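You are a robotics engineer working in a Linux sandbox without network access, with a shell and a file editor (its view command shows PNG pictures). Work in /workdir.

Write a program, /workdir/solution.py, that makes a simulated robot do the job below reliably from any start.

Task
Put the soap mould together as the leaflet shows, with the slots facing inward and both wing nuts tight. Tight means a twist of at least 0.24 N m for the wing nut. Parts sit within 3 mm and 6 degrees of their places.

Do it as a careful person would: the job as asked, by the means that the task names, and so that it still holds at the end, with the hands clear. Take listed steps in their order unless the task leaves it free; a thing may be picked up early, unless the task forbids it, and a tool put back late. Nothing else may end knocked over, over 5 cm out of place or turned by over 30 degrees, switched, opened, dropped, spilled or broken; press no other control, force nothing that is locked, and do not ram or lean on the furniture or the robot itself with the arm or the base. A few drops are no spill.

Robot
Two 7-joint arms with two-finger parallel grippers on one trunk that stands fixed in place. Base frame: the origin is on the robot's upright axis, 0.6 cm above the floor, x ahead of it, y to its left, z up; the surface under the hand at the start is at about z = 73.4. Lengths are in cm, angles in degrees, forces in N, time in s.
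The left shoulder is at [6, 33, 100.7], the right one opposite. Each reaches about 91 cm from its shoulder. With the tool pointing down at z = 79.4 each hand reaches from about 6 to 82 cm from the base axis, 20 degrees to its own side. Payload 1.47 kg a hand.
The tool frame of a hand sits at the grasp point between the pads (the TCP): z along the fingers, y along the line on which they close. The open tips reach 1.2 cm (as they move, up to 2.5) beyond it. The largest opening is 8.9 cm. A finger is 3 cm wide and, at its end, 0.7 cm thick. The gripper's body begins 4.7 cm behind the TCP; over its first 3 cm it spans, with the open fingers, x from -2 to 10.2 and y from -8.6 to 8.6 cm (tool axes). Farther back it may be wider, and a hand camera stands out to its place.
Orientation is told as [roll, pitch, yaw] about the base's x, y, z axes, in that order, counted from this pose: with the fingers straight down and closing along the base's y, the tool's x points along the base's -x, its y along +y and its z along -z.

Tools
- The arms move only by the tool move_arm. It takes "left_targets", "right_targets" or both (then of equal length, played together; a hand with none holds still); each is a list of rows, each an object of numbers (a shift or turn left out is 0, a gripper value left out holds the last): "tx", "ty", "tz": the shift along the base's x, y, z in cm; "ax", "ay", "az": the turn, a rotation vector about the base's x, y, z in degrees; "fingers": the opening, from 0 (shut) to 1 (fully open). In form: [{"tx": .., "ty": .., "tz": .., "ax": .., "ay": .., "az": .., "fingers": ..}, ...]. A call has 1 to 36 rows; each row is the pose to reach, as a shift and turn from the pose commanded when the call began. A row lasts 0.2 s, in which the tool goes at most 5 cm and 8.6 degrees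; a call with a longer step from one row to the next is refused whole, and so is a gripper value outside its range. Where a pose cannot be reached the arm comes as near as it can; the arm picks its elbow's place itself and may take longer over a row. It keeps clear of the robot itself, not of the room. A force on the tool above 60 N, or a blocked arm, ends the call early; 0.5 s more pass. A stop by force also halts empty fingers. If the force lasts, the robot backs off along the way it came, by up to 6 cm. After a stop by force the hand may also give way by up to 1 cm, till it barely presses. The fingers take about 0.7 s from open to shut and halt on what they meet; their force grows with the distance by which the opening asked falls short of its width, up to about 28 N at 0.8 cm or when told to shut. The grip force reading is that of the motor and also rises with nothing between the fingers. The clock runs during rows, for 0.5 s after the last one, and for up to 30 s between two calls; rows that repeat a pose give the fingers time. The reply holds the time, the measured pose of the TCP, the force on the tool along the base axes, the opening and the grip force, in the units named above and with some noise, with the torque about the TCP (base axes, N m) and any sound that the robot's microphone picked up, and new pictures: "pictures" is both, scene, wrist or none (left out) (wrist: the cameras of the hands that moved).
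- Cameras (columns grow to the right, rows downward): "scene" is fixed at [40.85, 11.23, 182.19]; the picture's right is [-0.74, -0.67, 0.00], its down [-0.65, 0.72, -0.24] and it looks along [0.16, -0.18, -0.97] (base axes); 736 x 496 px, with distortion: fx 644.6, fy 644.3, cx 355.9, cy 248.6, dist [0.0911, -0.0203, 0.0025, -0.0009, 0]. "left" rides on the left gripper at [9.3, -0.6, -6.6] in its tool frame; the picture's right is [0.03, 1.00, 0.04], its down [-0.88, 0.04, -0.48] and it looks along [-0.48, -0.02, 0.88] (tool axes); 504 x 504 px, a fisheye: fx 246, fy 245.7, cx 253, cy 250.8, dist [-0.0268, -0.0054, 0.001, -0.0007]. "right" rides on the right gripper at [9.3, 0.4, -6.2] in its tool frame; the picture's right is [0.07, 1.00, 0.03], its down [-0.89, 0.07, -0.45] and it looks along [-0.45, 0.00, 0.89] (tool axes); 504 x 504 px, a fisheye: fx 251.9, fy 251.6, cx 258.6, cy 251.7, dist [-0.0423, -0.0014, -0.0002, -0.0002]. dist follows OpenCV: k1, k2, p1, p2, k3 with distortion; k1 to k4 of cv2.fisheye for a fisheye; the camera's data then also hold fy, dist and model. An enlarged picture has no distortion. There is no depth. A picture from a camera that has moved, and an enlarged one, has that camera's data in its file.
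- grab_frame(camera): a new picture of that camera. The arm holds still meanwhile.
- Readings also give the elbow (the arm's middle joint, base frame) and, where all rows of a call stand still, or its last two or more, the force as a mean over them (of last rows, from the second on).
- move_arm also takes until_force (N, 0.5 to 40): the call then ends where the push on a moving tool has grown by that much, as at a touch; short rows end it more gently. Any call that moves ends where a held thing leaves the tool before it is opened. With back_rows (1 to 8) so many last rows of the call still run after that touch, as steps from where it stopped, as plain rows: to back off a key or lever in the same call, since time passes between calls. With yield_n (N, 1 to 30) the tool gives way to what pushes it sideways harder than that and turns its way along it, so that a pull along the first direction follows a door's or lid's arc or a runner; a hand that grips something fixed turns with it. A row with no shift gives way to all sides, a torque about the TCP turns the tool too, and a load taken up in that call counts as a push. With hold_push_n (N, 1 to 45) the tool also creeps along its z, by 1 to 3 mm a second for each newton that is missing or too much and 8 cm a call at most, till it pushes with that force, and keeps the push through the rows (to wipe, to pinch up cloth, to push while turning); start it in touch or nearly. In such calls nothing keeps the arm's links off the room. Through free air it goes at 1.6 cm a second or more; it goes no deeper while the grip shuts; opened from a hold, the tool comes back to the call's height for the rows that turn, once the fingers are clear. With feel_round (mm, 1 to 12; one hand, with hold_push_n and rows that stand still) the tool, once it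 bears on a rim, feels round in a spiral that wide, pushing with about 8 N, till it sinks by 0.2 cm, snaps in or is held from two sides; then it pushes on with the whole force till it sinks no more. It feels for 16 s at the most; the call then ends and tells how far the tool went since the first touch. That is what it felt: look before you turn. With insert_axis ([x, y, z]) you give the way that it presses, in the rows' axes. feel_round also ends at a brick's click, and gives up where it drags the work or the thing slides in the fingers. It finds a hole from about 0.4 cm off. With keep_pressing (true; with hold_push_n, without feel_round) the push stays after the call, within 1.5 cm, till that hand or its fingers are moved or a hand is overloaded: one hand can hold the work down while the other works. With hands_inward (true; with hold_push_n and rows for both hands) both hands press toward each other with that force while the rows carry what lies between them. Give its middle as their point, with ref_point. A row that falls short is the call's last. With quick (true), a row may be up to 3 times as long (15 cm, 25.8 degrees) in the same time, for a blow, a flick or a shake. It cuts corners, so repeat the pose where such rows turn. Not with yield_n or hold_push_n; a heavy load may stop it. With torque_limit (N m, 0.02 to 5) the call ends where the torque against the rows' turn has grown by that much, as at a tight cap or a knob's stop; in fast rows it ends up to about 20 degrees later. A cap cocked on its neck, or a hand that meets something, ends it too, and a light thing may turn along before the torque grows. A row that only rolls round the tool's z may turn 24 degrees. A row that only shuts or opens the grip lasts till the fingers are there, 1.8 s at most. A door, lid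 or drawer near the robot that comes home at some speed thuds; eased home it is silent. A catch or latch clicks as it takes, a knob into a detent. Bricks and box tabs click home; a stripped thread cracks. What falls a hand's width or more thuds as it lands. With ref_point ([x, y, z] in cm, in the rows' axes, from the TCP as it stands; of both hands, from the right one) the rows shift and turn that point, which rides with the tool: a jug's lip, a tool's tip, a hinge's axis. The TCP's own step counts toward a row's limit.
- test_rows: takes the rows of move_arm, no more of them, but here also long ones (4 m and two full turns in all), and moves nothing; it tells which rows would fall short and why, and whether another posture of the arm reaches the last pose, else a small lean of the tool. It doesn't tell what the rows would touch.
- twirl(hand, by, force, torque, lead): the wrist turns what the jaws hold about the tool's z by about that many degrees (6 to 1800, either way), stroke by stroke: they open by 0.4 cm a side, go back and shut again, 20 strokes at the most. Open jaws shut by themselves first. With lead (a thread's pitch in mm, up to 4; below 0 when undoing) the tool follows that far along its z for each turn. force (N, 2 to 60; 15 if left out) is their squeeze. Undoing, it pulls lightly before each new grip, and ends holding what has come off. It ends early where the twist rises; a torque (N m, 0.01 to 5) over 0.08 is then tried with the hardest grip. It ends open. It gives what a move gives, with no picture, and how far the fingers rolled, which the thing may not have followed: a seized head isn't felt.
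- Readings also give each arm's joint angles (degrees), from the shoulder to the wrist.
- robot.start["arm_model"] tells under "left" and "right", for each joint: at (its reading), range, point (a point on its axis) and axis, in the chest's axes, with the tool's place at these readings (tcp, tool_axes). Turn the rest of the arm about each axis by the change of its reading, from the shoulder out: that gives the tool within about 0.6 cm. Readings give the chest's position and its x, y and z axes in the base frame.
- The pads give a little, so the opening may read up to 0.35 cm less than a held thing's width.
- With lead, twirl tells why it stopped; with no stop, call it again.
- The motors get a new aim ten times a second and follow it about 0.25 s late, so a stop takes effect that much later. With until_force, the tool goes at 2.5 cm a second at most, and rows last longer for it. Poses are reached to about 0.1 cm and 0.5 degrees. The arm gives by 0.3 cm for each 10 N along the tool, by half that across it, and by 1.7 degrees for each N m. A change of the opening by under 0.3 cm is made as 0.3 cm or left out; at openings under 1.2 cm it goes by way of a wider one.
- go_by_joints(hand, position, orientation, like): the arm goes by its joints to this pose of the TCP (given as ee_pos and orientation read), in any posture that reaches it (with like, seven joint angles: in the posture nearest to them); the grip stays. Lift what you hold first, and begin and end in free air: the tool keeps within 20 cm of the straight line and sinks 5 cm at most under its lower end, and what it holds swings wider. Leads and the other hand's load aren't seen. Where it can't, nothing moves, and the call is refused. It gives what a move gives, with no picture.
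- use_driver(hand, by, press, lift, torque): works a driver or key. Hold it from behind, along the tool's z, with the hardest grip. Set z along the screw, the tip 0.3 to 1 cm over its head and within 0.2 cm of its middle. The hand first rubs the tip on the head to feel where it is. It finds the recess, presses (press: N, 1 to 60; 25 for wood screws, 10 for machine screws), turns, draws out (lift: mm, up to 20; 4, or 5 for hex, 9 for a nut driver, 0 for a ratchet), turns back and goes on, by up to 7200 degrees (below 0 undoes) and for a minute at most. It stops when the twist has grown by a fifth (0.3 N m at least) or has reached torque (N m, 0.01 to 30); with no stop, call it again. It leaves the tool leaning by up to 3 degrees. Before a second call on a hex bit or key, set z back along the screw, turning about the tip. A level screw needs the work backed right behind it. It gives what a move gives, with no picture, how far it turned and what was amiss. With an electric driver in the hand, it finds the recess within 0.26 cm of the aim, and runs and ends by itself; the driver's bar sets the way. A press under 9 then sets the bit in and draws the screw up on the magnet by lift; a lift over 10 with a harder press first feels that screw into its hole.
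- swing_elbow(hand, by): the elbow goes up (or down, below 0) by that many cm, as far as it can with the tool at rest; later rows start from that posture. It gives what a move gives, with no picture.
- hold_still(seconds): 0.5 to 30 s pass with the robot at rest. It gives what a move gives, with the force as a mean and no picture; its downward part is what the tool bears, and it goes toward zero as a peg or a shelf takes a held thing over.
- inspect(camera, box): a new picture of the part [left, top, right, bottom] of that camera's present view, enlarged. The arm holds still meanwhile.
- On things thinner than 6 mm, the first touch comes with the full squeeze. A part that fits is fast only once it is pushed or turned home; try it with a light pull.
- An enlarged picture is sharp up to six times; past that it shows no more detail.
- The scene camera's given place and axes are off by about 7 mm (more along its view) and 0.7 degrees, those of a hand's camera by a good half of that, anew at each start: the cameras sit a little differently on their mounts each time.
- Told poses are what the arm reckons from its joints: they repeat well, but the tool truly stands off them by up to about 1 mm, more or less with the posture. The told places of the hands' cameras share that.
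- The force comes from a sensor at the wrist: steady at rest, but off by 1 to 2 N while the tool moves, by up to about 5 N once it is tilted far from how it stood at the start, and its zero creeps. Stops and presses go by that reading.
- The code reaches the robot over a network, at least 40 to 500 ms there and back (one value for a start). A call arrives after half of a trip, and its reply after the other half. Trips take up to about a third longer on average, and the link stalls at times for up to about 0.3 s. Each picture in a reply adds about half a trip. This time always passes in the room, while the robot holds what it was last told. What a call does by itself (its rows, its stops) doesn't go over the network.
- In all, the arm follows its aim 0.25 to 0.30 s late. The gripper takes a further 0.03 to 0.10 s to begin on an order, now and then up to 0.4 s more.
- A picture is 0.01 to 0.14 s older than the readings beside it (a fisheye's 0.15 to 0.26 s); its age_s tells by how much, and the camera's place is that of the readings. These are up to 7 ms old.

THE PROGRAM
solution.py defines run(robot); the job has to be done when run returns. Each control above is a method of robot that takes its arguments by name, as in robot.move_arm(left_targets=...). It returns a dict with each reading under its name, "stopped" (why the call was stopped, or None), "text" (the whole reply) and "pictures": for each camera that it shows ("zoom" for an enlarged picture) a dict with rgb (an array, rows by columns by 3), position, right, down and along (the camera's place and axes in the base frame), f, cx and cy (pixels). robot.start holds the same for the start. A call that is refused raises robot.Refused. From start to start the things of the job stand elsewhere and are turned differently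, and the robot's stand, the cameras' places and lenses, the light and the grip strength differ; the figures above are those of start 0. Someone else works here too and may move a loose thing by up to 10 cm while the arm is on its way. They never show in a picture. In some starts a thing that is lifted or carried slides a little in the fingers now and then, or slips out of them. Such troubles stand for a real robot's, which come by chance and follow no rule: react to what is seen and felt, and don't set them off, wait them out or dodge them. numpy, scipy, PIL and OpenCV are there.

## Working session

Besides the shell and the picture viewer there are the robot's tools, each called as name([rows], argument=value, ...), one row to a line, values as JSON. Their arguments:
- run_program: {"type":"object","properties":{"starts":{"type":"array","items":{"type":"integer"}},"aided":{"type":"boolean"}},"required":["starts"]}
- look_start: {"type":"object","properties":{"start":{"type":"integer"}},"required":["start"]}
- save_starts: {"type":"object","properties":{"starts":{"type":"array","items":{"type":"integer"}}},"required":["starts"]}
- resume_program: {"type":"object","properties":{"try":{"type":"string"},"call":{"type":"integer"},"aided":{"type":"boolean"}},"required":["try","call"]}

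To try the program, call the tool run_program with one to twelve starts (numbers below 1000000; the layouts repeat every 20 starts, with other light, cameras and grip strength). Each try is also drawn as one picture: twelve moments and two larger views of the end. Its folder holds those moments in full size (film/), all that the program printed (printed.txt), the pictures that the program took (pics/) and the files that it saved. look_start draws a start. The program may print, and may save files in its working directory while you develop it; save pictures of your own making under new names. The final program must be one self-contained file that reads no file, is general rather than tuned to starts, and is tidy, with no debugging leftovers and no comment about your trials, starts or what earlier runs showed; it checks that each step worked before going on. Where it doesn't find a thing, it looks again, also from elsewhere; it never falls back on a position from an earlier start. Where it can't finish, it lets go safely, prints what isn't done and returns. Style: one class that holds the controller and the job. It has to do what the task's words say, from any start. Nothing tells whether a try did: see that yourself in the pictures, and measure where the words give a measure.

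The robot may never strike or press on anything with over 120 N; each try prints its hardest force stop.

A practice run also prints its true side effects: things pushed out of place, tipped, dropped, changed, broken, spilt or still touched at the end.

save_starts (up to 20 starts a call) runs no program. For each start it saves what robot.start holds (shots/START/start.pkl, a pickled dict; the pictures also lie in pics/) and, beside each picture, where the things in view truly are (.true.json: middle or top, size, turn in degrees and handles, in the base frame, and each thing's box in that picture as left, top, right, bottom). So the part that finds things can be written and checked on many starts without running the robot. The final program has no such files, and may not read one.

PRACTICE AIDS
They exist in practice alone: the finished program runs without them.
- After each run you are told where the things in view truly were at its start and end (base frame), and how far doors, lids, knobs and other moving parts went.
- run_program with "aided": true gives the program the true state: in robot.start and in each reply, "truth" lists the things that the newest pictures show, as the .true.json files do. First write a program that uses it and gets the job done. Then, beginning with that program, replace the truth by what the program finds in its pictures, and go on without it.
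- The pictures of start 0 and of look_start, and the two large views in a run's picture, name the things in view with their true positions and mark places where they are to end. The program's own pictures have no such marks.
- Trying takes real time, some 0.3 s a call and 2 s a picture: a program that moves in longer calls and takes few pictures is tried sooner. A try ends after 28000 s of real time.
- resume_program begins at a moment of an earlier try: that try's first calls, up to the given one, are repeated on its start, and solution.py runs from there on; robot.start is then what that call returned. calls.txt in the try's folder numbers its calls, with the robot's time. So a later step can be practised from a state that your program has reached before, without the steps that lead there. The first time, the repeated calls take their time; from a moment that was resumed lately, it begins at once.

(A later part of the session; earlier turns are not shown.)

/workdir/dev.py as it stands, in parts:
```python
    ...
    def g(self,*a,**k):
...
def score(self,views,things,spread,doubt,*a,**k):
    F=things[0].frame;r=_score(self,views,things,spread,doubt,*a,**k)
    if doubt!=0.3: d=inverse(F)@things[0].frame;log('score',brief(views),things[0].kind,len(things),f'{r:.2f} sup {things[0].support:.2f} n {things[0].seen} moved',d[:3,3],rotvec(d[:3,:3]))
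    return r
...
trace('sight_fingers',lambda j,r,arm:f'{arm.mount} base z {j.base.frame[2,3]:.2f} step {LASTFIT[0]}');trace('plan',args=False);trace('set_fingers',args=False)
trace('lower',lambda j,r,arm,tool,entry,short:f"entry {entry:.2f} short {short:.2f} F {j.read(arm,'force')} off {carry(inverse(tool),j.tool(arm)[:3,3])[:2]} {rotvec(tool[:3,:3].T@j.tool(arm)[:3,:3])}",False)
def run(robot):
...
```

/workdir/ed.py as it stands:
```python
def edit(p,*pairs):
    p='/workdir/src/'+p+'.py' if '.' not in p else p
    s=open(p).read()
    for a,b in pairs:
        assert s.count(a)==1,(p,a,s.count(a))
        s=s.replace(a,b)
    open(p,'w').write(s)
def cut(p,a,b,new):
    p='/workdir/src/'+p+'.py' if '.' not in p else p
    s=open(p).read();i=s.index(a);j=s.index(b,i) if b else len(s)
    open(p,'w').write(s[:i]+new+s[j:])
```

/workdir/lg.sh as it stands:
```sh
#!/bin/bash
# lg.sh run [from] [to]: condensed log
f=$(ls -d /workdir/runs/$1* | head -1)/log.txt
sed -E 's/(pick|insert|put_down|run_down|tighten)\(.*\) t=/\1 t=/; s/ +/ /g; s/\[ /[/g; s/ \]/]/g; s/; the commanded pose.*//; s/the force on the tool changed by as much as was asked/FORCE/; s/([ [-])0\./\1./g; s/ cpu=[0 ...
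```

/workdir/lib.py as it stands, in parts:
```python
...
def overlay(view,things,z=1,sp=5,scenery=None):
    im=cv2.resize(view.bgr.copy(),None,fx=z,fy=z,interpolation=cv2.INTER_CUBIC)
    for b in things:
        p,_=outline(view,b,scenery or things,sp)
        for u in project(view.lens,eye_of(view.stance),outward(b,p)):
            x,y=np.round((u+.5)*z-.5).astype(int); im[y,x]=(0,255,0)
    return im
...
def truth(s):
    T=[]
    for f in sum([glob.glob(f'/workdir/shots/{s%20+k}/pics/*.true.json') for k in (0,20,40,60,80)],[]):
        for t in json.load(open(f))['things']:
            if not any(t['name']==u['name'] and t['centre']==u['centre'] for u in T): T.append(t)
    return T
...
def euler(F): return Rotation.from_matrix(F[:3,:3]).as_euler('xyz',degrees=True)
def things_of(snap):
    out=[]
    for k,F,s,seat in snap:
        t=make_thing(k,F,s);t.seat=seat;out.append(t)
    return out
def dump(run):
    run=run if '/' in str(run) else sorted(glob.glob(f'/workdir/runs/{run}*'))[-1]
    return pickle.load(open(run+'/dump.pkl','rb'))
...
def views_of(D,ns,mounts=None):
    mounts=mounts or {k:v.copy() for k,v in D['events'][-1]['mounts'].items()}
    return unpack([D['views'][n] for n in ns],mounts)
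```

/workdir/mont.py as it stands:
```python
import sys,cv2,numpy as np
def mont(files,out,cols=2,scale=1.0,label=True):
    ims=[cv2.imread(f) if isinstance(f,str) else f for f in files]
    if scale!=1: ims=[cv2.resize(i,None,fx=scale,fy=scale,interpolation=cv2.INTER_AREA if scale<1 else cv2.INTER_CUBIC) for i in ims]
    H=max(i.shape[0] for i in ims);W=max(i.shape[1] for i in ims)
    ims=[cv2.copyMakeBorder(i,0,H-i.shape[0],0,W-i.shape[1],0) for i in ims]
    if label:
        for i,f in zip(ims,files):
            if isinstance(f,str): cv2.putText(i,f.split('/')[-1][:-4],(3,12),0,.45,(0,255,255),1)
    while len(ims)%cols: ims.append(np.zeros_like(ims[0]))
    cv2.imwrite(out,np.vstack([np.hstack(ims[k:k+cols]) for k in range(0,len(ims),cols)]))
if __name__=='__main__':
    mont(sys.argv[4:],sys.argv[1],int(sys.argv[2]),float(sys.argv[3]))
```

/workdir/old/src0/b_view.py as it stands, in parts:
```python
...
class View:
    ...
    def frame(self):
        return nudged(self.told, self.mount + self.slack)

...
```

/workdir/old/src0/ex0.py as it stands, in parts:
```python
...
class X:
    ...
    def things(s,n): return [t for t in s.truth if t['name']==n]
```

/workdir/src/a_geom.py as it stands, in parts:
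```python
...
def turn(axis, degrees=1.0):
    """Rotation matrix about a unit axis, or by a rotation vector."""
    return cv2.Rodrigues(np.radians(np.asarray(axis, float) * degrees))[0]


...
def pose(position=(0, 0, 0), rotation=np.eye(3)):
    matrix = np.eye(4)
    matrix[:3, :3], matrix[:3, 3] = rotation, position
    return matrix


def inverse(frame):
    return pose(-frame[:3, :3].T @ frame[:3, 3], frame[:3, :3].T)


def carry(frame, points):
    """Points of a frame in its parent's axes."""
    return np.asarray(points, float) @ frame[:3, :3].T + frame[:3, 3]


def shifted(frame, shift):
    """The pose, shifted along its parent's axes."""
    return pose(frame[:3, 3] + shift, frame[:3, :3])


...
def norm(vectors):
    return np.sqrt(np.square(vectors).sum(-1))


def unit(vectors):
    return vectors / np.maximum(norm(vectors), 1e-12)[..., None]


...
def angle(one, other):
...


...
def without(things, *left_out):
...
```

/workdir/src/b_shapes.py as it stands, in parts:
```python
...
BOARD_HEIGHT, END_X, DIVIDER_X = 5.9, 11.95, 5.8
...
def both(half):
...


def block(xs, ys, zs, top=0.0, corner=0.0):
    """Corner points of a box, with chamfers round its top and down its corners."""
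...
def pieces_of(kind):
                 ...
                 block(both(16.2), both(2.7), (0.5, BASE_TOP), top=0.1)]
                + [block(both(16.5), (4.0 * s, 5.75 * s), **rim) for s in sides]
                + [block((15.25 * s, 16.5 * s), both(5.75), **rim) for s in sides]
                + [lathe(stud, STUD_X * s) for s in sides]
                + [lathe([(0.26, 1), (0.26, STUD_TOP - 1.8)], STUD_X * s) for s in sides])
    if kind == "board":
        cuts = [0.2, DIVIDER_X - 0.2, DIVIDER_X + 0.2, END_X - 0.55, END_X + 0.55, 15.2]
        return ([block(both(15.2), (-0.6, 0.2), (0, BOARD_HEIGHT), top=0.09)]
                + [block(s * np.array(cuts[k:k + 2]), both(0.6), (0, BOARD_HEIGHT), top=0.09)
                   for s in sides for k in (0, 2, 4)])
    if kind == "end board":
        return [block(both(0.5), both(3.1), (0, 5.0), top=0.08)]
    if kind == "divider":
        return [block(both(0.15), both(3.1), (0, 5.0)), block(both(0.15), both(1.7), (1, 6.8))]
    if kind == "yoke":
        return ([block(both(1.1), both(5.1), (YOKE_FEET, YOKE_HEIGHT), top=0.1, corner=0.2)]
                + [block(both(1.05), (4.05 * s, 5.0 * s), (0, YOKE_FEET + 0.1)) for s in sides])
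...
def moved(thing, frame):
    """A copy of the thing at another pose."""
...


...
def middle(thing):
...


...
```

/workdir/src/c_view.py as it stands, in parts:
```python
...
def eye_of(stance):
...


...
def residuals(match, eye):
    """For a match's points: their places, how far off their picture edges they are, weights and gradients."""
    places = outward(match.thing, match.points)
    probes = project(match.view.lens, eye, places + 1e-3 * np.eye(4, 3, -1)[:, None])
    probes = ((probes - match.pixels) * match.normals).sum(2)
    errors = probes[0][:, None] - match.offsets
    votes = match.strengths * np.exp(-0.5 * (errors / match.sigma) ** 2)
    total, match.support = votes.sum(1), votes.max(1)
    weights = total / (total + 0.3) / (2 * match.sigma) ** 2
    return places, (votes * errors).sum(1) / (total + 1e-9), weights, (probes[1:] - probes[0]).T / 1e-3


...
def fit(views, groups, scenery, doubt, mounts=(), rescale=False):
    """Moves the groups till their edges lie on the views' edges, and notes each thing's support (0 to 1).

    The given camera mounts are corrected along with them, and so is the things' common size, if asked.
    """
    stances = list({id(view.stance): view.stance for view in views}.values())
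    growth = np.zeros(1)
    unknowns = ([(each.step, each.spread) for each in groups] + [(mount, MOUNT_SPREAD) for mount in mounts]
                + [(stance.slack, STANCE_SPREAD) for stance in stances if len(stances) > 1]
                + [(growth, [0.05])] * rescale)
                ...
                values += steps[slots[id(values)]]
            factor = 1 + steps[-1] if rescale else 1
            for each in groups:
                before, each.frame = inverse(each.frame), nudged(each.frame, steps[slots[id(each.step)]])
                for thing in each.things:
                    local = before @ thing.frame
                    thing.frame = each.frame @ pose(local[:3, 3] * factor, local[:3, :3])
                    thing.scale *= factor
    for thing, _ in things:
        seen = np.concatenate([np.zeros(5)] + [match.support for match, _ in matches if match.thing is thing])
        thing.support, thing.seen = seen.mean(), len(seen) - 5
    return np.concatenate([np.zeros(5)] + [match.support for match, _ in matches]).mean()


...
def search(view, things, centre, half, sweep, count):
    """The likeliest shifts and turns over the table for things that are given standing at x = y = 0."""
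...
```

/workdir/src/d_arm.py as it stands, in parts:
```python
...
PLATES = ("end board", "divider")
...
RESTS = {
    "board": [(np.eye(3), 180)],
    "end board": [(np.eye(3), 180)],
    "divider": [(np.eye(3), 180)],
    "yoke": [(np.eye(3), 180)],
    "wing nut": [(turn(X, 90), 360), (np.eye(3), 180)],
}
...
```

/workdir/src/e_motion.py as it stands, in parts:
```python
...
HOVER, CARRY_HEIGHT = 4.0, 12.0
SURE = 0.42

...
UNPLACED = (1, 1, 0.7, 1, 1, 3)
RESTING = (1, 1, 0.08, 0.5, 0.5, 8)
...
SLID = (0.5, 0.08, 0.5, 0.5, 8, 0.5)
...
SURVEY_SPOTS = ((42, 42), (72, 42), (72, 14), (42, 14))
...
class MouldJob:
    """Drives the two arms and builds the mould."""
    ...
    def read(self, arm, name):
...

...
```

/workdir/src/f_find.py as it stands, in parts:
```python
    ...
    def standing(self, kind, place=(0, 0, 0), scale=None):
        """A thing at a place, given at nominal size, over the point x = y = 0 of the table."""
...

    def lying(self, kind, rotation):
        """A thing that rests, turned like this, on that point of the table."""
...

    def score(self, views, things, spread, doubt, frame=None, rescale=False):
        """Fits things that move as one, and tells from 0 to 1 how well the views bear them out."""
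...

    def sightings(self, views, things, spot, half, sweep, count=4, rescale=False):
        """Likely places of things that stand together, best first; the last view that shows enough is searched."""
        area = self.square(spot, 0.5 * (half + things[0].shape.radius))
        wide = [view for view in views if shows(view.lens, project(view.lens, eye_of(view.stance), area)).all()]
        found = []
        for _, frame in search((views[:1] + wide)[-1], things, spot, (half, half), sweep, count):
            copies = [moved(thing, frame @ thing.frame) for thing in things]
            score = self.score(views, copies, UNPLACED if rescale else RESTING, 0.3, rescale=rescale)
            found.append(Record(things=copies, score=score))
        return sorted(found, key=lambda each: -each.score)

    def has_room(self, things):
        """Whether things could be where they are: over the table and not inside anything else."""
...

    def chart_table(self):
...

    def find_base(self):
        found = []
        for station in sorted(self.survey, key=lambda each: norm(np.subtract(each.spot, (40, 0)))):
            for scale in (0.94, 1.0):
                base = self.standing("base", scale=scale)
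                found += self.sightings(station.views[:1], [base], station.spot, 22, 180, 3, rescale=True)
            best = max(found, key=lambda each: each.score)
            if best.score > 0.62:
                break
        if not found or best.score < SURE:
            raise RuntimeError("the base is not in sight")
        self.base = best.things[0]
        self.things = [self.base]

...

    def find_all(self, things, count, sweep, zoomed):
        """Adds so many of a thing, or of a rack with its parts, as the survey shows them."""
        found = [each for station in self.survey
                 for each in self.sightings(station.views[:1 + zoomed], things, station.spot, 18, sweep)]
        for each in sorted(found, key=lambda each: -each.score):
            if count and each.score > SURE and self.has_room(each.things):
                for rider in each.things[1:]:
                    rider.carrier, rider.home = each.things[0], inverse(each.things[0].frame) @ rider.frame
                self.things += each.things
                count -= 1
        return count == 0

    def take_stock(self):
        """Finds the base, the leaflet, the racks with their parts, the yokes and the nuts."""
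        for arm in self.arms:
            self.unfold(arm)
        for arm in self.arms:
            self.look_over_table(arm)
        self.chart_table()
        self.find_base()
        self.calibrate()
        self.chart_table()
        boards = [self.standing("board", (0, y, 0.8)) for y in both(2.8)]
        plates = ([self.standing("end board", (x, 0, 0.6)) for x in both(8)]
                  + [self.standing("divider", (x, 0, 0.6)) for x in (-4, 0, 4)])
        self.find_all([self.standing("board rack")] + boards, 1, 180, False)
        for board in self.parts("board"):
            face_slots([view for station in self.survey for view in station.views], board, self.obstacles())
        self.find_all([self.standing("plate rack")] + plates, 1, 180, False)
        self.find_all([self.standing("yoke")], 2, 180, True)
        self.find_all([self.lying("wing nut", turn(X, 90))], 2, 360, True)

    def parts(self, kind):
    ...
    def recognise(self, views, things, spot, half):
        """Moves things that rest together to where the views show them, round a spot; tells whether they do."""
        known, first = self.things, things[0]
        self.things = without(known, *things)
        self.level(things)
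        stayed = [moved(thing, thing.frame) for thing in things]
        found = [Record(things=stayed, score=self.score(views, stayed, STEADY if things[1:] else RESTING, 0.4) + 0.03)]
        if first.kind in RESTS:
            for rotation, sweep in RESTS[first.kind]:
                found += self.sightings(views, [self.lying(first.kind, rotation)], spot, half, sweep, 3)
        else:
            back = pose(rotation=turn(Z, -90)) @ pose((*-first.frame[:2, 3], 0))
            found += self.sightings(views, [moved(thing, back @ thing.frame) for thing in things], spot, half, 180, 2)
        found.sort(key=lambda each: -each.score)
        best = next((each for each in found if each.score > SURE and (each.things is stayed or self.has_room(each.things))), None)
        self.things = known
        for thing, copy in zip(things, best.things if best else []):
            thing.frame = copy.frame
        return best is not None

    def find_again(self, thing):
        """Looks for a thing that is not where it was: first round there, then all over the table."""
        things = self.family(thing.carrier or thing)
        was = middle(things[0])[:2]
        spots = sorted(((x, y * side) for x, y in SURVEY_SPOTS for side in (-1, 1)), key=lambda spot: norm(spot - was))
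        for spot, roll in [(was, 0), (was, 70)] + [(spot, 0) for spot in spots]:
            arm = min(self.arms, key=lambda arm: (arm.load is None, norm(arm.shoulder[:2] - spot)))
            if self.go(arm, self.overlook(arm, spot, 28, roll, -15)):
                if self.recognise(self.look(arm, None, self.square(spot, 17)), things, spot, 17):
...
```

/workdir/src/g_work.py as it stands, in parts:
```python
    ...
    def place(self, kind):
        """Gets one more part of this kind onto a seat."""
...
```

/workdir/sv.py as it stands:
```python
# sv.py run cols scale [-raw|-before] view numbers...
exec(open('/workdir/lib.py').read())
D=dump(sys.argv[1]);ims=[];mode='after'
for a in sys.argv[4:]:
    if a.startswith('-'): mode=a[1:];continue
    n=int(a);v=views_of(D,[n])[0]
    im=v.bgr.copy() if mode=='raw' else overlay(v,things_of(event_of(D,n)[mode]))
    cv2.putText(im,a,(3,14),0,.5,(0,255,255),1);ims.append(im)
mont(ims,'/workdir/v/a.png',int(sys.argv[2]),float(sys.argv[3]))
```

```bash
cd /workdir && sed -i "s/trace('lower',lambda j,r,arm,tool,entry,short:/trace('lower',lambda j,r,arm,tool,entry,short,*a:/" dev.py && ls runs | tail -8 && ./lg.sh 019_start1/ | wc -l; ls -d runs/019_start1*; grep -n "place(" runs/019_start1/log.txt; cat lib.py
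```

```text
014_start0
015_start0
016_start0
017_start0
019_start1
019_start13
019_start14
019_start2
0
runs/019_start1
runs/019_start13
runs/019_start14
23: place(board) t=207 call=115 cpu=27
49: place(board) t=278 call=141 cpu=32
75: place(end board) t=330 call=167 cpu=36
101: place(end board) t=388 call=194 cpu=41
127: place(divider) t=437 call=220 cpu=46
153: place(divider) t=487 call=245 cpu=51
179: place(divider) t=529 call=268 cpu=57
205: place(yoke) t=576 call=292 cpu=62
230: place(yoke) t=638 call=318 cpu=68
255: place(wing nut) t=683 call=342 cpu=73
338: place(wing nut) t=895 call=453 cpu=80
448:    self.place(kind)
import pickle,sys,time,json,glob,os
for f in ('a_geom','b_shapes','c_view','d_arm'): exec(compile(open(f'/workdir/src/{f}.py').read(),f'/workdir/src/{f}.py','exec'))
from mont import mont
np.set_printoptions(precision=3,suppress=True,linewidth=170)
def unpack(L,mounts):
    st={};out=[]
    for d in L:
        if d['sid'] not in st: st[d['sid']]=make_stance(d['told'],mounts[d['hand']],[make_thing(k,f) for k,f in d['blinds']])
        bgr=cv2.imdecode(d['png'],1); v=Record(lens=Record(**d['lens']),stance=st[d['sid']],bgr=bgr,hand=d['hand'])
        v.tones=np.log(cv2.GaussianBlur(bgr[...,::-1].astype(np.float32),(0,0),0.7)+25); out.append(v)
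    return out
def overlay(view,things,z=1,sp=5,scenery=None):
    im=cv2.resize(view.bgr.copy(),None,fx=z,fy=z,interpolation=cv2.INTER_CUBIC)
    for b in things:
        p,_=outline(view,b,scenery or things,sp)
        for u in project(view.lens,eye_of(view.stance),outward(b,p)):
            x,y=np.round((u+.5)*z-.5).astype(int); im[y,x]=(0,255,0)
    return im
exec(compile(''.join(open(f).read() for f in sorted(glob.glob('/workdir/src/[e-y]_*.py'))),'cls','exec'))
def truth(s):
    T=[]
    for f in sum([glob.glob(f'/workdir/shots/{s%20+k}/pics/*.true.json') for k in (0,20,40,60,80)],[]):
        for t in json.load(open(f))['things']:
            if not any(t['name']==u['name'] and t['centre']==u['centre'] for u in T): T.append(t)
    return T
def load(run):
    D=pickle.load(open(run+'/data.pkl','rb'));M=dict(left=np.zeros(6),right=np.zeros(6))
    return [Record(spot=s,views=unpack(L,M)) for s,L in D['survey']],unpack(D['cal'],M),M
def euler(F): return Rotation.from_matrix(F[:3,:3]).as_euler('xyz',degrees=True)
def things_of(snap):
    out=[]
    for k,F,s,seat in snap:
        t=make_thing(k,F,s);t.seat=seat;out.append(t)
    return out
def dump(run):
    run=run if '/' in str(run) else sorted(glob.glob(f'/workdir/runs/{run}*'))[-1]
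    return pickle.load(open(run+'/dump.pkl','rb'))
def event_of(D,n):
    return min((e for e in D['events'] if e['views'][0]<=n<e['views'][1]),key=lambda e:e['views'][1]-e['views'][0])
def views_of(D,ns,mounts=None):
    mounts=mounts or {k:v.copy() for k,v in D['events'][-1]['mounts'].items()}
    return unpack([D['views'][n] for n in ns],mounts)sed: can't read /workdir/runs/019_start1/calls.txt/log.txt: Not a directory
```

```bash
cd /workdir && ./lg.sh 019_start1 225 350 190
```

```text
225: set_fingers -> .32 
226: twist .169 3.8 .32 [-3.8 -1.2 8.5] 3.9412729268676117
227: twist .239 15.3 .32 [-3.8 -1.4 8.1] 3.9212729268676014
228: twist .349 26.8 .39 [-3.4 -1.6 8.3] 3.9012729268676054
229: twist .359 29.8 .44 [-1.3 -1.7 7.2] 3.8812729268676094
230: set_fingers -> 2 
231: score [v108 v109] base 11 .55 sup .48 n 456 moved [-.1 -.12 .14] [.08 .1 -.11]
232: score [v108 v109] wing nut 1 .68 sup .68 n 299 moved [-.03 -. -.08] [.07 -.56 1.88]
233: check_seat -> [.68 .03 [-.04 -. -.08]] 
234: place(wing nut) t=895 call=453
235: plan -> None 
236: plan -> plan(right pt[. . 1.7] at<[45.11 -34.26 77.16][-. -40. 61.3]> to<[54. -44.14 76.79][. 40. 90.]> seat None cost 3.35) 
237: pick t=895 call=453
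238: score [v110 v111] wing nut 1 .00 sup .20 n 378 moved [.53 .06 -2.73] [.03 -5.16 .02]
239: recognise -> False 
240: confirm -> False 
241: MISHAP it is not where it was
242: find_again(wing nut<[46.16 -32.35 74.89][90. . -28.7]>) t=909 call=458
243: score [v112 v113] wing nut 1 .00 sup .02 n 56 moved [-.04 -. .17] [-. -.81 -.]
244: plan -> None 
245: plan -> plan(right pt[. . 1.7] at<[48.52 -29.12 77.16][-. -40. 58.3]> to<[54. -44.14 76.79][. 40. 90.]> seat None cost 3.35) 
246: pick t=919 call=462
247: score [v114 v115] wing nut 1 .21 sup .34 n 422 moved [.05 -.28 .13] [.65 .54 -.22]
248: recognise -> False 
249: confirm -> False 
250: MISHAP it is not where it was
251: find_again(wing nut<[49.66 -27.27 74.89][90. -. -31.7]>) t=937 call=468
252: score [v116 v117] wing nut 1 .56 sup .56 n 56 moved [.02 -. -.03] [. -.69 .]
253: plan -> None 
254: plan -> plan(right pt[. . 1.7] at<[48.53 -29.09 77.16][-. -40. 57.6]> to<[54. -44.14 76.79][-. 40. 90.]> seat None cost 3.35) 
255: pick t=946 call=472
256: score [v118 v119] wing nut 1 .22 sup .34 n 425 moved [.05 -.24 .38] [.04 .59 .09]
257: recognise -> False 
258: confirm -> False 
259: MISHAP it is not where it was
260: find_again(wing nut<[49.7 -27.25 74.89][90. -. -32.4]>) t=966 call=479
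261: score [v120 v121] wing nut 1 .55 sup .55 n 56 moved [.01 -. -.02] [-. -.04 .]
262: plan -> None 
263: plan -> plan(right pt[. . 1.7] at<[48.55 -29.08 77.16][-. -40. 57.6]> to<[54. -44.14 76.79][-. 40. 90.]> seat None cost 3.35) 
264: pick t=975 call=483
265: score [v122 v123] wing nut 1 .18 sup .23 n 423 moved [.02 -.26 .03] [.39 1.18 .33]
266: recognise -> False 
267: confirm -> False 
268: MISHAP it is not where it was
269: find_again(wing nut<[49.72 -27.24 74.89][90. . -32.4]>) t=995 call=490
270: score [v124 v125] wing nut 1 .56 sup .56 n 56 moved [. -. -.02] [-.01 -.26 .]
271: plan -> None 
272: plan -> plan(right pt[. . 1.7] at<[48.55 -29.06 77.16][-. -40. 57.3]> to<[54. -44.14 76.79][-. 40. 90.]> seat None cost 3.35) 
273: pick t=1004 call=494
274: score [v126 v127] wing nut 1 .22 sup .33 n 436 moved [.05 -.34 .09] [.44 .02 -.35]
275: recognise -> False 
276: confirm -> False 
277: MISHAP it is not where it was
278: find_again(wing nut<[49.73 -27.23 74.89][90. -. -32.7]>) t=1024 call=501
279: score [v128 v129] wing nut 1 .57 sup .57 n 56 moved [-.01 -. .01] [. .22 .]
280: plan -> None 
281: plan -> plan(right pt[. . 1.7] at<[48.54 -29.07 77.16][-. -40. 57.5]> to<[54. -44.14 76.79][-. 40. 90.]> seat None cost 3.35) 
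282: pick t=1033 call=505
283: score [v130 v131] wing nut 1 .20 sup .28 n 424 moved [.06 -.33 .01] [.01 .47 .06]
284: recognise -> False 
285: confirm -> False 
286: MISHAP it is not where it was
287: find_again(wing nut<[49.71 -27.23 74.89][90. . -32.5]>) t=1051 call=511
288: score [v132 v133] wing nut 1 .58 sup .58 n 56 moved [-.02 -. .04] [.01 .07 .]
289: plan -> None 
290: plan -> plan(right pt[. . 1.7] at<[48.5 -29.1 77.16][-. -40. 57.6]> to<[54. -44.14 76.79][-. 40. 90.]> seat None cost 3.35) 
291: pick t=1061 call=515
292: score [v134 v135] wing nut 1 .19 sup .24 n 420 moved [.05 -.23 -.05] [-.02 1.08 .01]
293: recognise -> False 
294: confirm -> False 
295: MISHAP it is not where it was
296: find_again(wing nut<[49.67 -27.26 74.89][90. -. -32.4]>) t=1080 call=522
297: score [v136 v137] wing nut 1 .55 sup .55 n 56 moved [.02 -. -.04] [-. -.31 .]
298: plan -> None 
299: plan -> plan(right pt[. . 1.7] at<[48.54 -29.07 77.16][-. -40. 57.3]> to<[54. -44.14 76.79][. 40. 90.]> seat None cost 3.35) 
300: pick t=1090 call=526
301: score [v138 v139] wing nut 1 .21 sup .29 n 425 moved [.08 -.31 .12] [.28 -.89 -.2]
302: recognise -> False 
303: confirm -> False 
304: MISHAP it is not where it was
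305: find_again(wing nut<[49.71 -27.23 74.89][90. -. -32.7]>) t=1108 call=532
306: score [v140 v141] wing nut 1 .56 sup .56 n 56 moved [. -. .03] [. .22 .]
307: Traceback (most recent call last):
308: File "solution.py", line 1590, in run
309: else: JOB.run()
310: ~~~~~~~^^
311: File "solution.py", line 1503, in run
312: self.place(kind)
313: ~~~~~~~~~~^^^^^^
314: File "solution.py", line 1544, in g
315: try: r=f(self,*a,**k)
316: ~^^^^^^^^^^^^^
317: File "solution.py", line 1497, in place
318: raise RuntimeError(f"a {kind} could not be fitted")
319:RuntimeError: a wing nut could not be fitted
320:
```

```bash
cd /workdir && python3 sv.py 019_start1/ 2 1 114 115 116 117 2>&1 | tail -3; python3 sv.py runs/019_start1 2 1 114 115 116 117
```

```text
    D=dump(sys.argv[1]);ims=[];mode='after'
  File "<string>", line 37, in dump
FileNotFoundError: [Errno 2] No such file or directory: '019_start1//dump.pkl'
```

View /workdir/v/a.png

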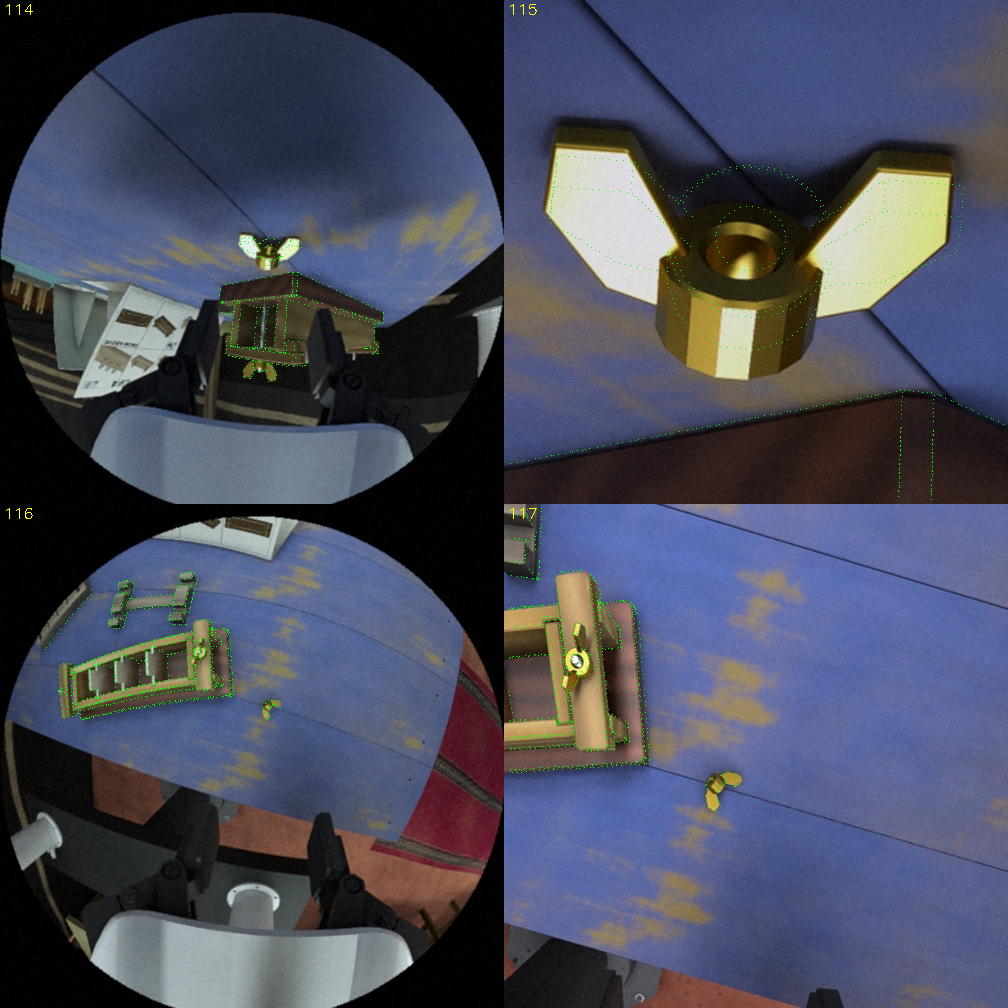

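```bash
cd /workdir && cat >> lib.py <<'EOF'

def survey_job(run):
    """A job as it stood after calibrate, from a run's dump."""
    D=dump(run);e=next(e for e in D['events'] if e['name']=='calibrate')
    j=MouldJob.__new__(MouldJob);j.things=things_of(e['after']);j.base=j.things[0];j.table=e['table'];j.scale=j.base.scale
    V=views_of(D,range(e['views'][0]),{k:v.copy() for k,v in e['mounts'].items()})
    spots=[(x,y*s) for s in (1,-1) for x,y in SURVEY_SPOTS]
    j.survey=[Record(spot=s,views=V[2*k:2*k+2]) for k,s in enumerate(spots)]
    j.chart_table();return j,D
EOF
cat > t1.py <<'EOF'
exec(open('/workdir/lib.py').read())
ims=[]
for s in (2,14):
    j,D=survey_job(f'runs/019_start{s}')
    print([(t['name'],t['centre'],t.get('turn')) for t in truth(s) if 'rack' in t['name'] or 'stand' in t['name']][:3])
    boards=[j.standing("board",(0,y,0.8)) for y in both(2.8)];things=[j.standing("board rack")]+boards
    F=[(each,st) for st in j.survey for each in j.sightings(st.views[:1],things,st.spot,18,180)]
    F.sort(key=lambda x:-x[0].score)
    for each,st in F[:4]: print(st.spot,round(each.score,2),each.things[0].frame[:3,3],euler(each.things[0].frame),[(round(t.support,2),t.seen) for t in each.things])
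    each,st=F[0]
    ims+=[overlay(v,each.things) for v in st.views]
mont(ims,'v/a.png',2,1)
EOF
python3 t1.py
```

```text
[('board rack', [63.8, 9.3, 75.4], None), ('divider rack', [62.1, 44.6, 75.4], None)]
(72, 14) 0.46 [64.056  7.248 74.281] [ 0.29  -0.006 96.944] [(np.float64(0.35), 98), (np.float64(0.63), 231), (np.float64(0.61), 223)]
(72, 14) 0.35 [63.493 11.832 74.275] [ 0.248 -0.01  97.114] [(np.float64(0.36), 103), (np.float64(0.62), 236), (np.float64(0.62), 226)]
(72, 14) 0.34 [62.821  9.375 74.329] [-0.814 -0.074 96.94 ] [(np.float64(0.4), 95), (np.float64(0.57), 234), (np.float64(0.48), 222)]
(42, 14) 0.22 [25.294  6.335 74.278] [ 0.045 -0.168 89.997] [(np.float64(0.19), 75), (np.float64(0.05), 215), (np.float64(0.39), 207)]
[('divider rack', [62.8, 35.5, 74.9], None), ('board rack', [74.0, 5.8, 74.9], None)]
(72, -14) 0.45 [74.458  3.694 73.767] [-0.231  0.036 97.291] [(np.float64(0.38), 123), (np.float64(0.59), 207), (np.float64(0.6), 206)]
(72, 14) 0.36 [74.437  3.56  73.768] [ 0.264  0.016 97.181] [(np.float64(0.38), 145), (np.float64(0.54), 215), (np.float64(0.59), 241)]
(42, 14) 0.32 [55.06   5.178 73.835] [-0.365  0.234 69.47 ] [(np.float64(0.14), 69), (np.float64(0.42), 197), (np.float64(0.57), 207)]
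(42, 14) 0.32 [54.018  2.465 73.807] [-0.206  0.221 69.678] [(np.float64(0.17), 68), (np.float64(0.42), 194), (np.float64(0.53), 205)]
```

View /workdir/v/a.png

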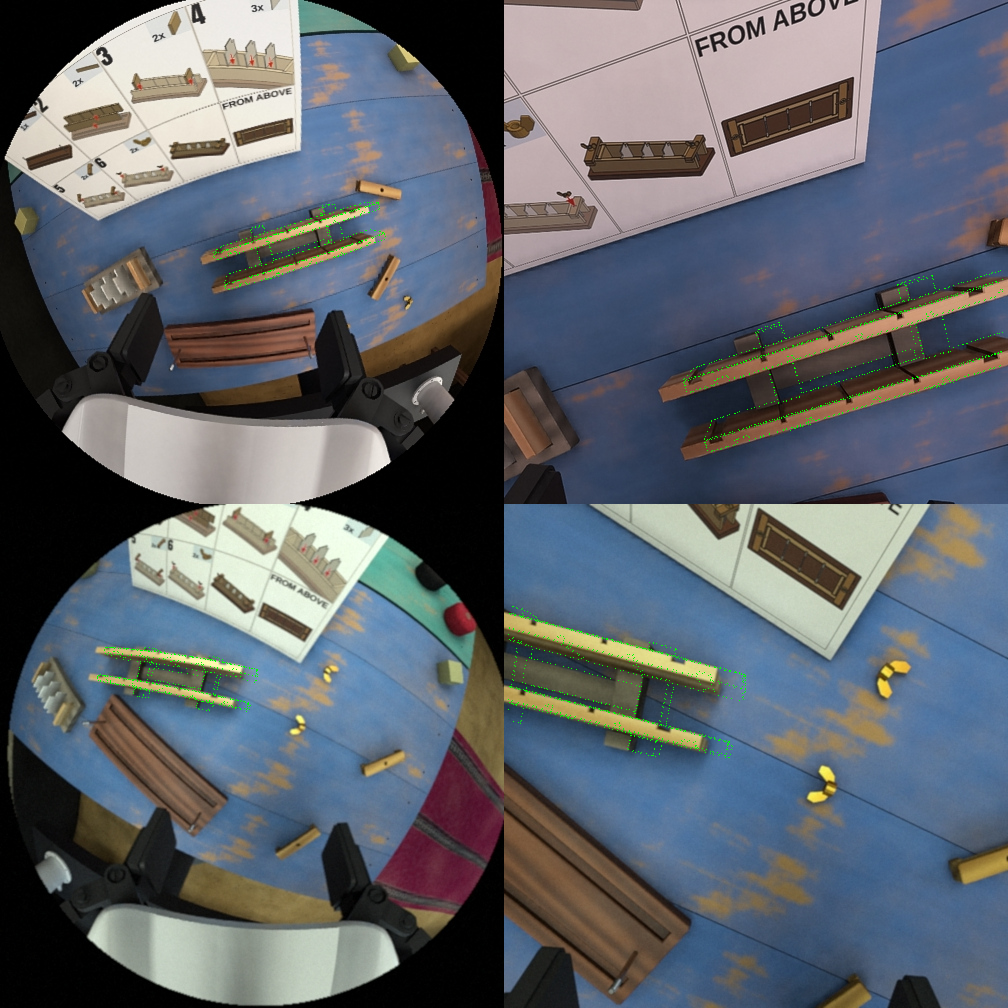

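```bash
cd /workdir && cat > t1.py <<'EOF'
exec(open('/workdir/lib.py').read())
ims=[]
for s,spot in ((2,(72,14)),(14,(72,14)),(14,(72,-14))):
    j,D=survey_job(f'runs/019_start{s}')
    boards=[j.standing("board",(0,y,0.8)) for y in both(2.8)];things=[j.standing("board rack")]+boards
    st=next(x for x in j.survey if x.spot==spot)
    for sc,f in search(st.views[0],things,spot,(18,18),180,8):
        c=[moved(t,f@t.frame) for t in things];t0=time.time();r=j.score(st.views[:1],c,RESTING,0.3)
        print(round(float(sc),3),f[:2,3],round(euler(f)[2],1),'->',round(r,2),c[0].frame[:2,3],round(euler(c[0].frame)[2],1),round(time.time()-t0,2))
    print()
EOF
python3 t1.py
```

```text
0.412 [62.6  9.4] 97.7 -> 0.34 [62.821  9.375] 96.9 0.1
0.31 [63.6 11.6] 97.7 -> 0.35 [63.493 11.832] 97.1 0.1
0.299 [64.2  7.2] 97.7 -> 0.46 [64.056  7.248] 96.9 0.1
0.295 [62.4 11.4] 96.1 -> 0.21 [62.523 11.634] 97.1 0.1
0.294 [67.8  9.8] 97.7 -> 0.05 [68.047 10.014] 97.2 0.09
0.278 [65.8 -3.6] 99.2 -> 0.22 [65.294 -3.63 ] 96.4 0.09
0.274 [66.2 -1.4] 105.5 -> 0.09 [66.032 -1.191] 103.4 0.09
0.272 [79.6 20.4] 96.1 -> 0.0 [79.614 20.21 ] 95.0 0.07

0.411 [72.8  5.8] 97.8 -> 0.09 [72.755  5.799] 97.2 0.1
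0.309 [72.6  8.4] 97.8 -> 0.04 [72.475  8.193] 97.2 0.1
0.302 [74.   8.4] 96.3 -> 0.29 [73.844  8.371] 97.2 0.1
0.297 [74.6  3.6] 97.8 -> 0.36 [74.437  3.56 ] 97.2 0.1
0.277 [73.2  3.4] 96.3 -> 0.06 [73.087  3.382] 97.2 0.1
0.232 [75.4 -2.2] 97.8 -> 0.17 [75.091 -1.575] 97.1 0.1
0.228 [59.2 10.4] 69.2 -> 0.13 [59.555 10.726] 68.6 0.1
0.227 [72.8 19.6] 84.3 -> 0.01 [72.925 19.676] 85.6 0.1

0.328 [74.6  3.8] 97.8 -> 0.45 [74.458  3.694] 97.3 0.1
0.232 [ 86.4 -11.6] 76.8 -> 0.01 [ 86.269 -11.625] 79.7 0.09
0.219 [84.4 -4.8] 9.0 -> 0.02 [84.212 -4.77 ] 7.7 0.09
0.218 [76.4 -7.8] 99.3 -> 0.15 [75.867 -7.605] 97.2 0.1
0.212 [ 87.4 -11.8] 81.3 -> 0.01 [ 87.161 -11.946] 80.3 0.09
0.211 [75.4 -3.2] 96.3 -> 0.16 [75.292 -3.174] 97.1 0.1
0.21 [75.8 -5.6] 97.8 -> 0.14 [75.604 -5.268] 97.3 0.09
0.192 [75.2 -2. ] 97.8 -> 0.22 [75.111 -1.613] 97.1 0.1
```

```bash
cd /workdir && python3 - <<'EOF'
from ed import *
edit('b_shapes',("block(s * np.array(cuts[k:k + 2]), both(0.6), (0, BOARD_HEIGHT), top=0.09)","block(s * np.array(cuts[k:k + 2]), (-0.1, 0.6), (0, BOARD_HEIGHT), top=0.09)"))
edit('c_view',("""    total, match.support = votes.sum(1), votes.max(1)
    weights = total / (total + 0.3) / (2 * match.sigma) ** 2
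    return places, (votes * errors).sum(1) / (total + 1e-9), weights, (probes[1:] - probes[0]).T / 1e-3
""","""    total, match.support, match.gradients = votes.sum(1), votes.max(1), (probes[1:] - probes[0]).T / 1e-3
    weights = total / (total + 0.3) / (2 * match.sigma) ** 2
    return places, (votes * errors).sum(1) / (total + 1e-9), weights, match.gradients


def support_of(matches):
    \"\"\"From 0 to 1: how well edges are borne out, on the whole and across the direction in which they are least.\"\"\"
    ways = np.vstack([np.eye(3)] + [unit(match.gradients) for match in matches])
    support = np.concatenate([np.zeros(3)] + [match.support for match in matches])
    support[:3] = support.mean()
    least = np.linalg.eigvals(np.linalg.solve(ways.T @ ways, ways.T @ (ways * support[:, None]))).real.min()
    global LAST
    LAST = support.mean(), least
    return np.sqrt(support.mean() * max(least, 0))
"""),("""    return np.concatenate([np.zeros(5)] + [match.support for match, _ in matches]).mean()""","""    return support_of([match for match, _ in matches])"""))
EOF
cat > t2.py <<'EOF'
exec(open('/workdir/lib.py').read())
np.set_printoptions(precision=2)
run=sys.argv[1];D=dump(run)
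j=MouldJob.__new__(MouldJob);j.screens=[]
for e in D['events']:
    if e['name'] not in('confirm','line_up'): continue
    a,b=e['views'];j.things=things_of(e['after']);j.table=e['table']
    if e['name']=='line_up':
        V=views_of(D,range(b-3,b));part=max(j.things,key=lambda t:t.frame[2,3]);T=[part];spread=SLID
        if part.kind not in('board',): continue
        fr=part.frame@pose((0,0,4))
    else:
        V=views_of(D,range(b-2,b));eye=eye_of(V[1].stance)
        c=min((t for t in j.things if t.kind!='base' and t.seat is None),key=lambda t:angle(middle(t)-eye[:3,3],eye[:3,2]))
        if c.kind in('yoke','wing nut'): T=[c]
        else:
            rack=next(t for t in j.things if t.kind==('board rack' if c.kind in('board','board rack') else 'plate rack'))
            T=[rack]+[t for t in j.things if t is not rack and t.seat is None and t.kind in (('board',) if rack.kind=='board rack' else PLATES)]
        spread=RESTING;fr=None
    out=[];j.things=without(j.things,*T)
    for dx in (0,-2.3,-1.15,1.15,2.3):
        c=[moved(t,shifted(t.frame,dx*T[0].frame[:3,0])) for t in T];r=j.score(V,c,spread,0.3,fr)
        d=carry(inverse(T[0].frame),c[0].frame[:3,3])[0]
        if dx==0 or abs(d)>0.3: out.append((r,d,*LAST))
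    w=max(out[1:],default=(0,0,0,0))
    print(e['name'][:4],T[0].kind,len(T),'true',np.array(out[0]),'other',np.array(w))
EOF
python3 t1.py | awk 'NR%9==1||NR%9==2'; for s in 1 2 13 14; do python3 t2.py runs/019_start$s | head -14; done
```

```text
0.405 [63.8  9.6] 98.7 -> 0.63 [63.801  9.447] 97.0 0.09
0.333 [63.4 11.8] 97.2 -> 0.24 [63.513 11.77 ] 97.1 0.09
0.375 [74.2  6. ] 97.3 -> 0.6 [74.131  5.962] 97.3 0.1
0.36 [72.8  5.8] 97.3 -> 0.07 [72.89   5.834] 97.2 0.09
0.304 [74.4  3.8] 98.8 -> 0.27 [74.449  3.642] 97.3 0.09
0.213 [74.8  0.6] 98.8 -> 0.13 [74.799  0.781] 97.3 0.09
conf board rack 3 true [ 0.54 -0.01  0.62  0.48] other [0.25 2.33 0.5  0.18]
line board 1 true [ 0.47 -0.12  0.54  0.41] other [ 0.37 -0.5   0.52  0.27]
conf board rack 2 true [ 0.5  -0.    0.54  0.45] other [0.16 0.53 0.41 0.08]
line board 1 true [ 0.54 -0.02  0.55  0.54] other [ 0.35 -0.39  0.51  0.24]
conf plate rack 6 true [0.58 0.01 0.59 0.56] other [0.21 1.07 0.25 0.22]
conf plate rack 5 true [ 0.58 -0.01  0.6   0.57] other [0.15 2.61 0.25 0.13]
conf plate rack 4 true [0.69 0.01 0.73 0.65] other [ 0.2  -1.42  0.33  0.13]
conf plate rack 3 true [0.69 0.01 0.72 0.66] other [0.17 2.59 0.29 0.12]
conf plate rack 2 true [ 0.68 -0.01  0.74  0.62] other [0.19 2.54 0.36 0.15]
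conf yoke 1 true [0.63 0.02 0.69 0.59] other [0.01 1.2  0.14 0.08]
conf yoke 1 true [0.62 0.   0.63 0.6 ] other [ 0.01 -1.54  0.1   0.04]
conf wing nut 1 true [0.6  0.   0.73 0.71] other [0.07 1.48 0.28 0.23]
conf wing nut 1 true [ 0.63 -0.    0.66  0.63] other [ 0.08 -1.03  0.19  0.13]
conf wing nut 1 true [0.   0.37 0.18 0.11] other [ 0.   -1.15  0.05  0.03]
conf board rack 3 true [0.17 0.01 0.44 0.1 ] other [0.52 2.27 0.59 0.45]
line board 1 true [0.14 0.81 0.51 0.04] other [ 0.58 -2.23  0.6   0.56]
line board 1 true [0.17 0.82 0.51 0.06] other [ 0.57 -2.55  0.6   0.55]
conf board rack 3 true [ 0.56 -0.    0.59  0.53] other [0.25 2.42 0.49 0.23]
line board 1 true [0.6  0.01 0.62 0.58] other [0.39 0.45 0.56 0.27]
conf board rack 2 true [ 0.53 -0.02  0.55  0.51] other [ 0.16 -2.35  0.36  0.16]
line board 1 true [0.64 0.01 0.66 0.63] other [0.4  0.42 0.59 0.28]
conf plate rack 6 true [ 0.55 -0.01  0.58  0.53] other [ 0.25 -1.04  0.29  0.25]
conf plate rack 5 true [ 0.61 -0.    0.63  0.6 ] other [ 0.24 -0.96  0.28  0.22]
conf plate rack 4 true [0.68 0.01 0.73 0.64] other [0.2  2.54 0.34 0.15]
conf plate rack 3 true [ 0.69 -0.    0.74  0.65] other [0.22 2.62 0.37 0.15]
conf plate rack 2 true [0.72 0.01 0.75 0.68] other [ 0.24 -2.57  0.41  0.19]
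conf board rack 3 true [ 0.53 -0.01  0.59  0.48] other [0.28 2.36 0.51 0.23]
conf board rack 3 true [ 0.54 -0.01  0.57  0.51] other [0.22 2.32 0.45 0.15]
line board 1 true [0.46 0.13 0.52 0.41] other [0.45 0.52 0.53 0.38]
```

```bash
cd /workdir && python3 - <<'EOF'
from ed import *
edit('c_view',("""    global LAST
    LAST = support.mean(), least
""",""),("""    for thing, _ in things:
        seen = np.concatenate([np.zeros(5)] + [match.support for match, _ in matches if match.thing is thing])
        thing.support, thing.seen = seen.mean(), len(seen) - 5
""",""),("and notes each thing's support (0 to 1).","and tells how well they then do."))
edit('d_arm',('"wing nut": [(turn(X, 90), 360), (np.eye(3), 180)],','"wing nut": [(turn(X, 90), 360), (turn(X, 118), 360), (np.eye(3), 180)],'),("SURE = 0.42","SURE = 0.35"))
edit('f_find',("""        return sorted(found, key=lambda each: -each.score)

""","""        found.sort(key=lambda each: -each.score)
        return [self.hopped(views, found[0], UNPLACED if rescale else RESTING)] + found[1:]

    def hopped(self, views, found, spread):
        \"\"\"A sighting of a big thing, or a better one close by: its repeating edges can catch a fit beside its place.\"\"\"
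        while found.things[0].shape.radius > 8 and 0.05 < found.score < 0.5:
            tries = [[moved(thing, shifted(thing.frame, found.things[0].frame[:3, :3] @ (side * hop))) for thing in found.things]
                     for hop, side in product((1.1 * X, 2.3 * X, 1.1 * Y), (-1, 1))]
            best = max((Record(things=things, score=self.score(views, things, spread, 0.3)) for things in tries), key=lambda each: each.score)
            if best.score < found.score + 0.05:
                break
            found = best
        return found

"""),
("if best.score > 0.62:","if best.score > 0.55:"),
("""    def find_all(self, things, count, sweep, zoomed):
        \"\"\"Adds so many of a thing, or of a rack with its parts, as the survey shows them.\"\"\"
        found = [each for station in self.survey
""","""    def find_all(self, ways, count, zoomed):
        \"\"\"Adds so many of a thing, or of a rack with its parts, as the survey shows them resting in any of these ways.\"\"\"
        found = [each for station, (things, sweep) in product(self.survey, ways)
"""),
("""self.find_all([self.standing("board rack")] + boards, 1, 180, False)""","""self.find_all([([self.standing("board rack")] + boards, 180)], 1, False)"""),
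("""        self.find_all([self.standing("plate rack")] + plates, 1, 180, False)
        self.find_all([self.standing("yoke")], 2, 180, True)
        self.find_all([self.lying("wing nut", turn(X, 90))], 2, 360, True)
""","""        self.find_all([([self.standing("plate rack")] + plates, 180)], 1, False)
        for kind in ("yoke", "wing nut"):
            self.find_all([([self.lying(kind, rotation)], sweep) for rotation, sweep in RESTS[kind]], 2, True)
"""))
EOF
sed -i "s/ sup {things\[0\].support:.2f} n {things\[0\].seen} moved/ moved/" dev.py
cat > t1.py <<'EOF'
exec(open('/workdir/lib.py').read())
np.set_printoptions(precision=1)
_fa=MouldJob.find_all;_s=MouldJob.sightings
def sightings(self,*a,**k):
    r=_s(self,*a,**k);ALL.extend(r);return r
MouldJob.sightings=sightings
def find_all(self,ways,count,z):
    ALL.clear();n=len(self.things);t0=time.time();r=_fa(self,ways,count,z)
    got=[e for e in ALL if any(e.things[0] is t for t in self.things)]
    oth=[e for e in ALL if all(norm(middle(e.things[0])-middle(g.things[0]))>1 for g in got) and self.has_room(e.things)]
    print(ways[0][0][0].kind[:5],' '.join(f"{e.score:.2f}/{min(norm(np.array(t['centre'])[:2]-middle(e.things[0])[:2]) for t in T if 'centre' in t):.1f}/{euler(e.things[0].frame)[0]:.0f}" for e in got),f'x{max([e.score for e in oth]+[0]):.2f} {time.time()-t0:.0f}s',end=' | ')
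MouldJob.find_all=find_all
ALL=[]
for run in sys.argv[1:]:
    j,D=survey_job(run);T=truth(int(run.split('start')[1]))
    for n in('unfold','look_over_table','find_base','calibrate'): setattr(j,n,lambda *a:None)
    j.arms=[];j.take_stock();print(run)
EOF
nproc; for r in 019_start1 019_start2 019_start13 019_start14 014_start0; do OMP_NUM_THREADS=1 python3 t1.py runs/$r > /tmp/o_$r 2>&1 & done; wait; cat /tmp/o_0*
```

```text
2
Traceback (most recent call last):
  File "/workdir/t1.py", line 17, in <module>
    j.arms=[];j.take_stock();print(run)
              ~~~~~~~~~~~~^^
  File "cls", line 346, in take_stock
TypeError: find_all() takes 4 positional arguments but 5 were given
Traceback (most recent call last):
  File "/workdir/t1.py", line 17, in <module>
    j.arms=[];j.take_stock();print(run)
              ~~~~~~~~~~~~^^
  File "cls", line 346, in take_stock
TypeError: find_all() takes 4 positional arguments but 5 were given
Traceback (most recent call last):
  File "/workdir/t1.py", line 17, in <module>
    j.arms=[];j.take_stock();print(run)
              ~~~~~~~~~~~~^^
  File "cls", line 346, in take_stock
TypeError: find_all() takes 4 positional arguments but 5 were given
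Traceback (most recent call last):
  File "/workdir/t1.py", line 17, in <module>
    j.arms=[];j.take_stock();print(run)
              ~~~~~~~~~~~~^^
  File "cls", line 346, in take_stock
TypeError: find_all() takes 4 positional arguments but 5 were given
Traceback (most recent call last):
  File "/workdir/t1.py", line 17, in <module>
    j.arms=[];j.take_stock();print(run)
              ~~~~~~~~~~~~^^
  File "cls", line 346, in take_stock
TypeError: find_all() takes 4 positional arguments but 5 were givenTraceback (most recent call last):
  File "<stdin>", line 8, in <module>
  File "/workdir/ed.py", line 5, in edit
    assert s.count(a)==1,(p,a,s.count(a))
           ^^^^^^^^^^^^^
AssertionError: ('/workdir/src/d_arm.py', 'SURE = 0.42', 0)
```

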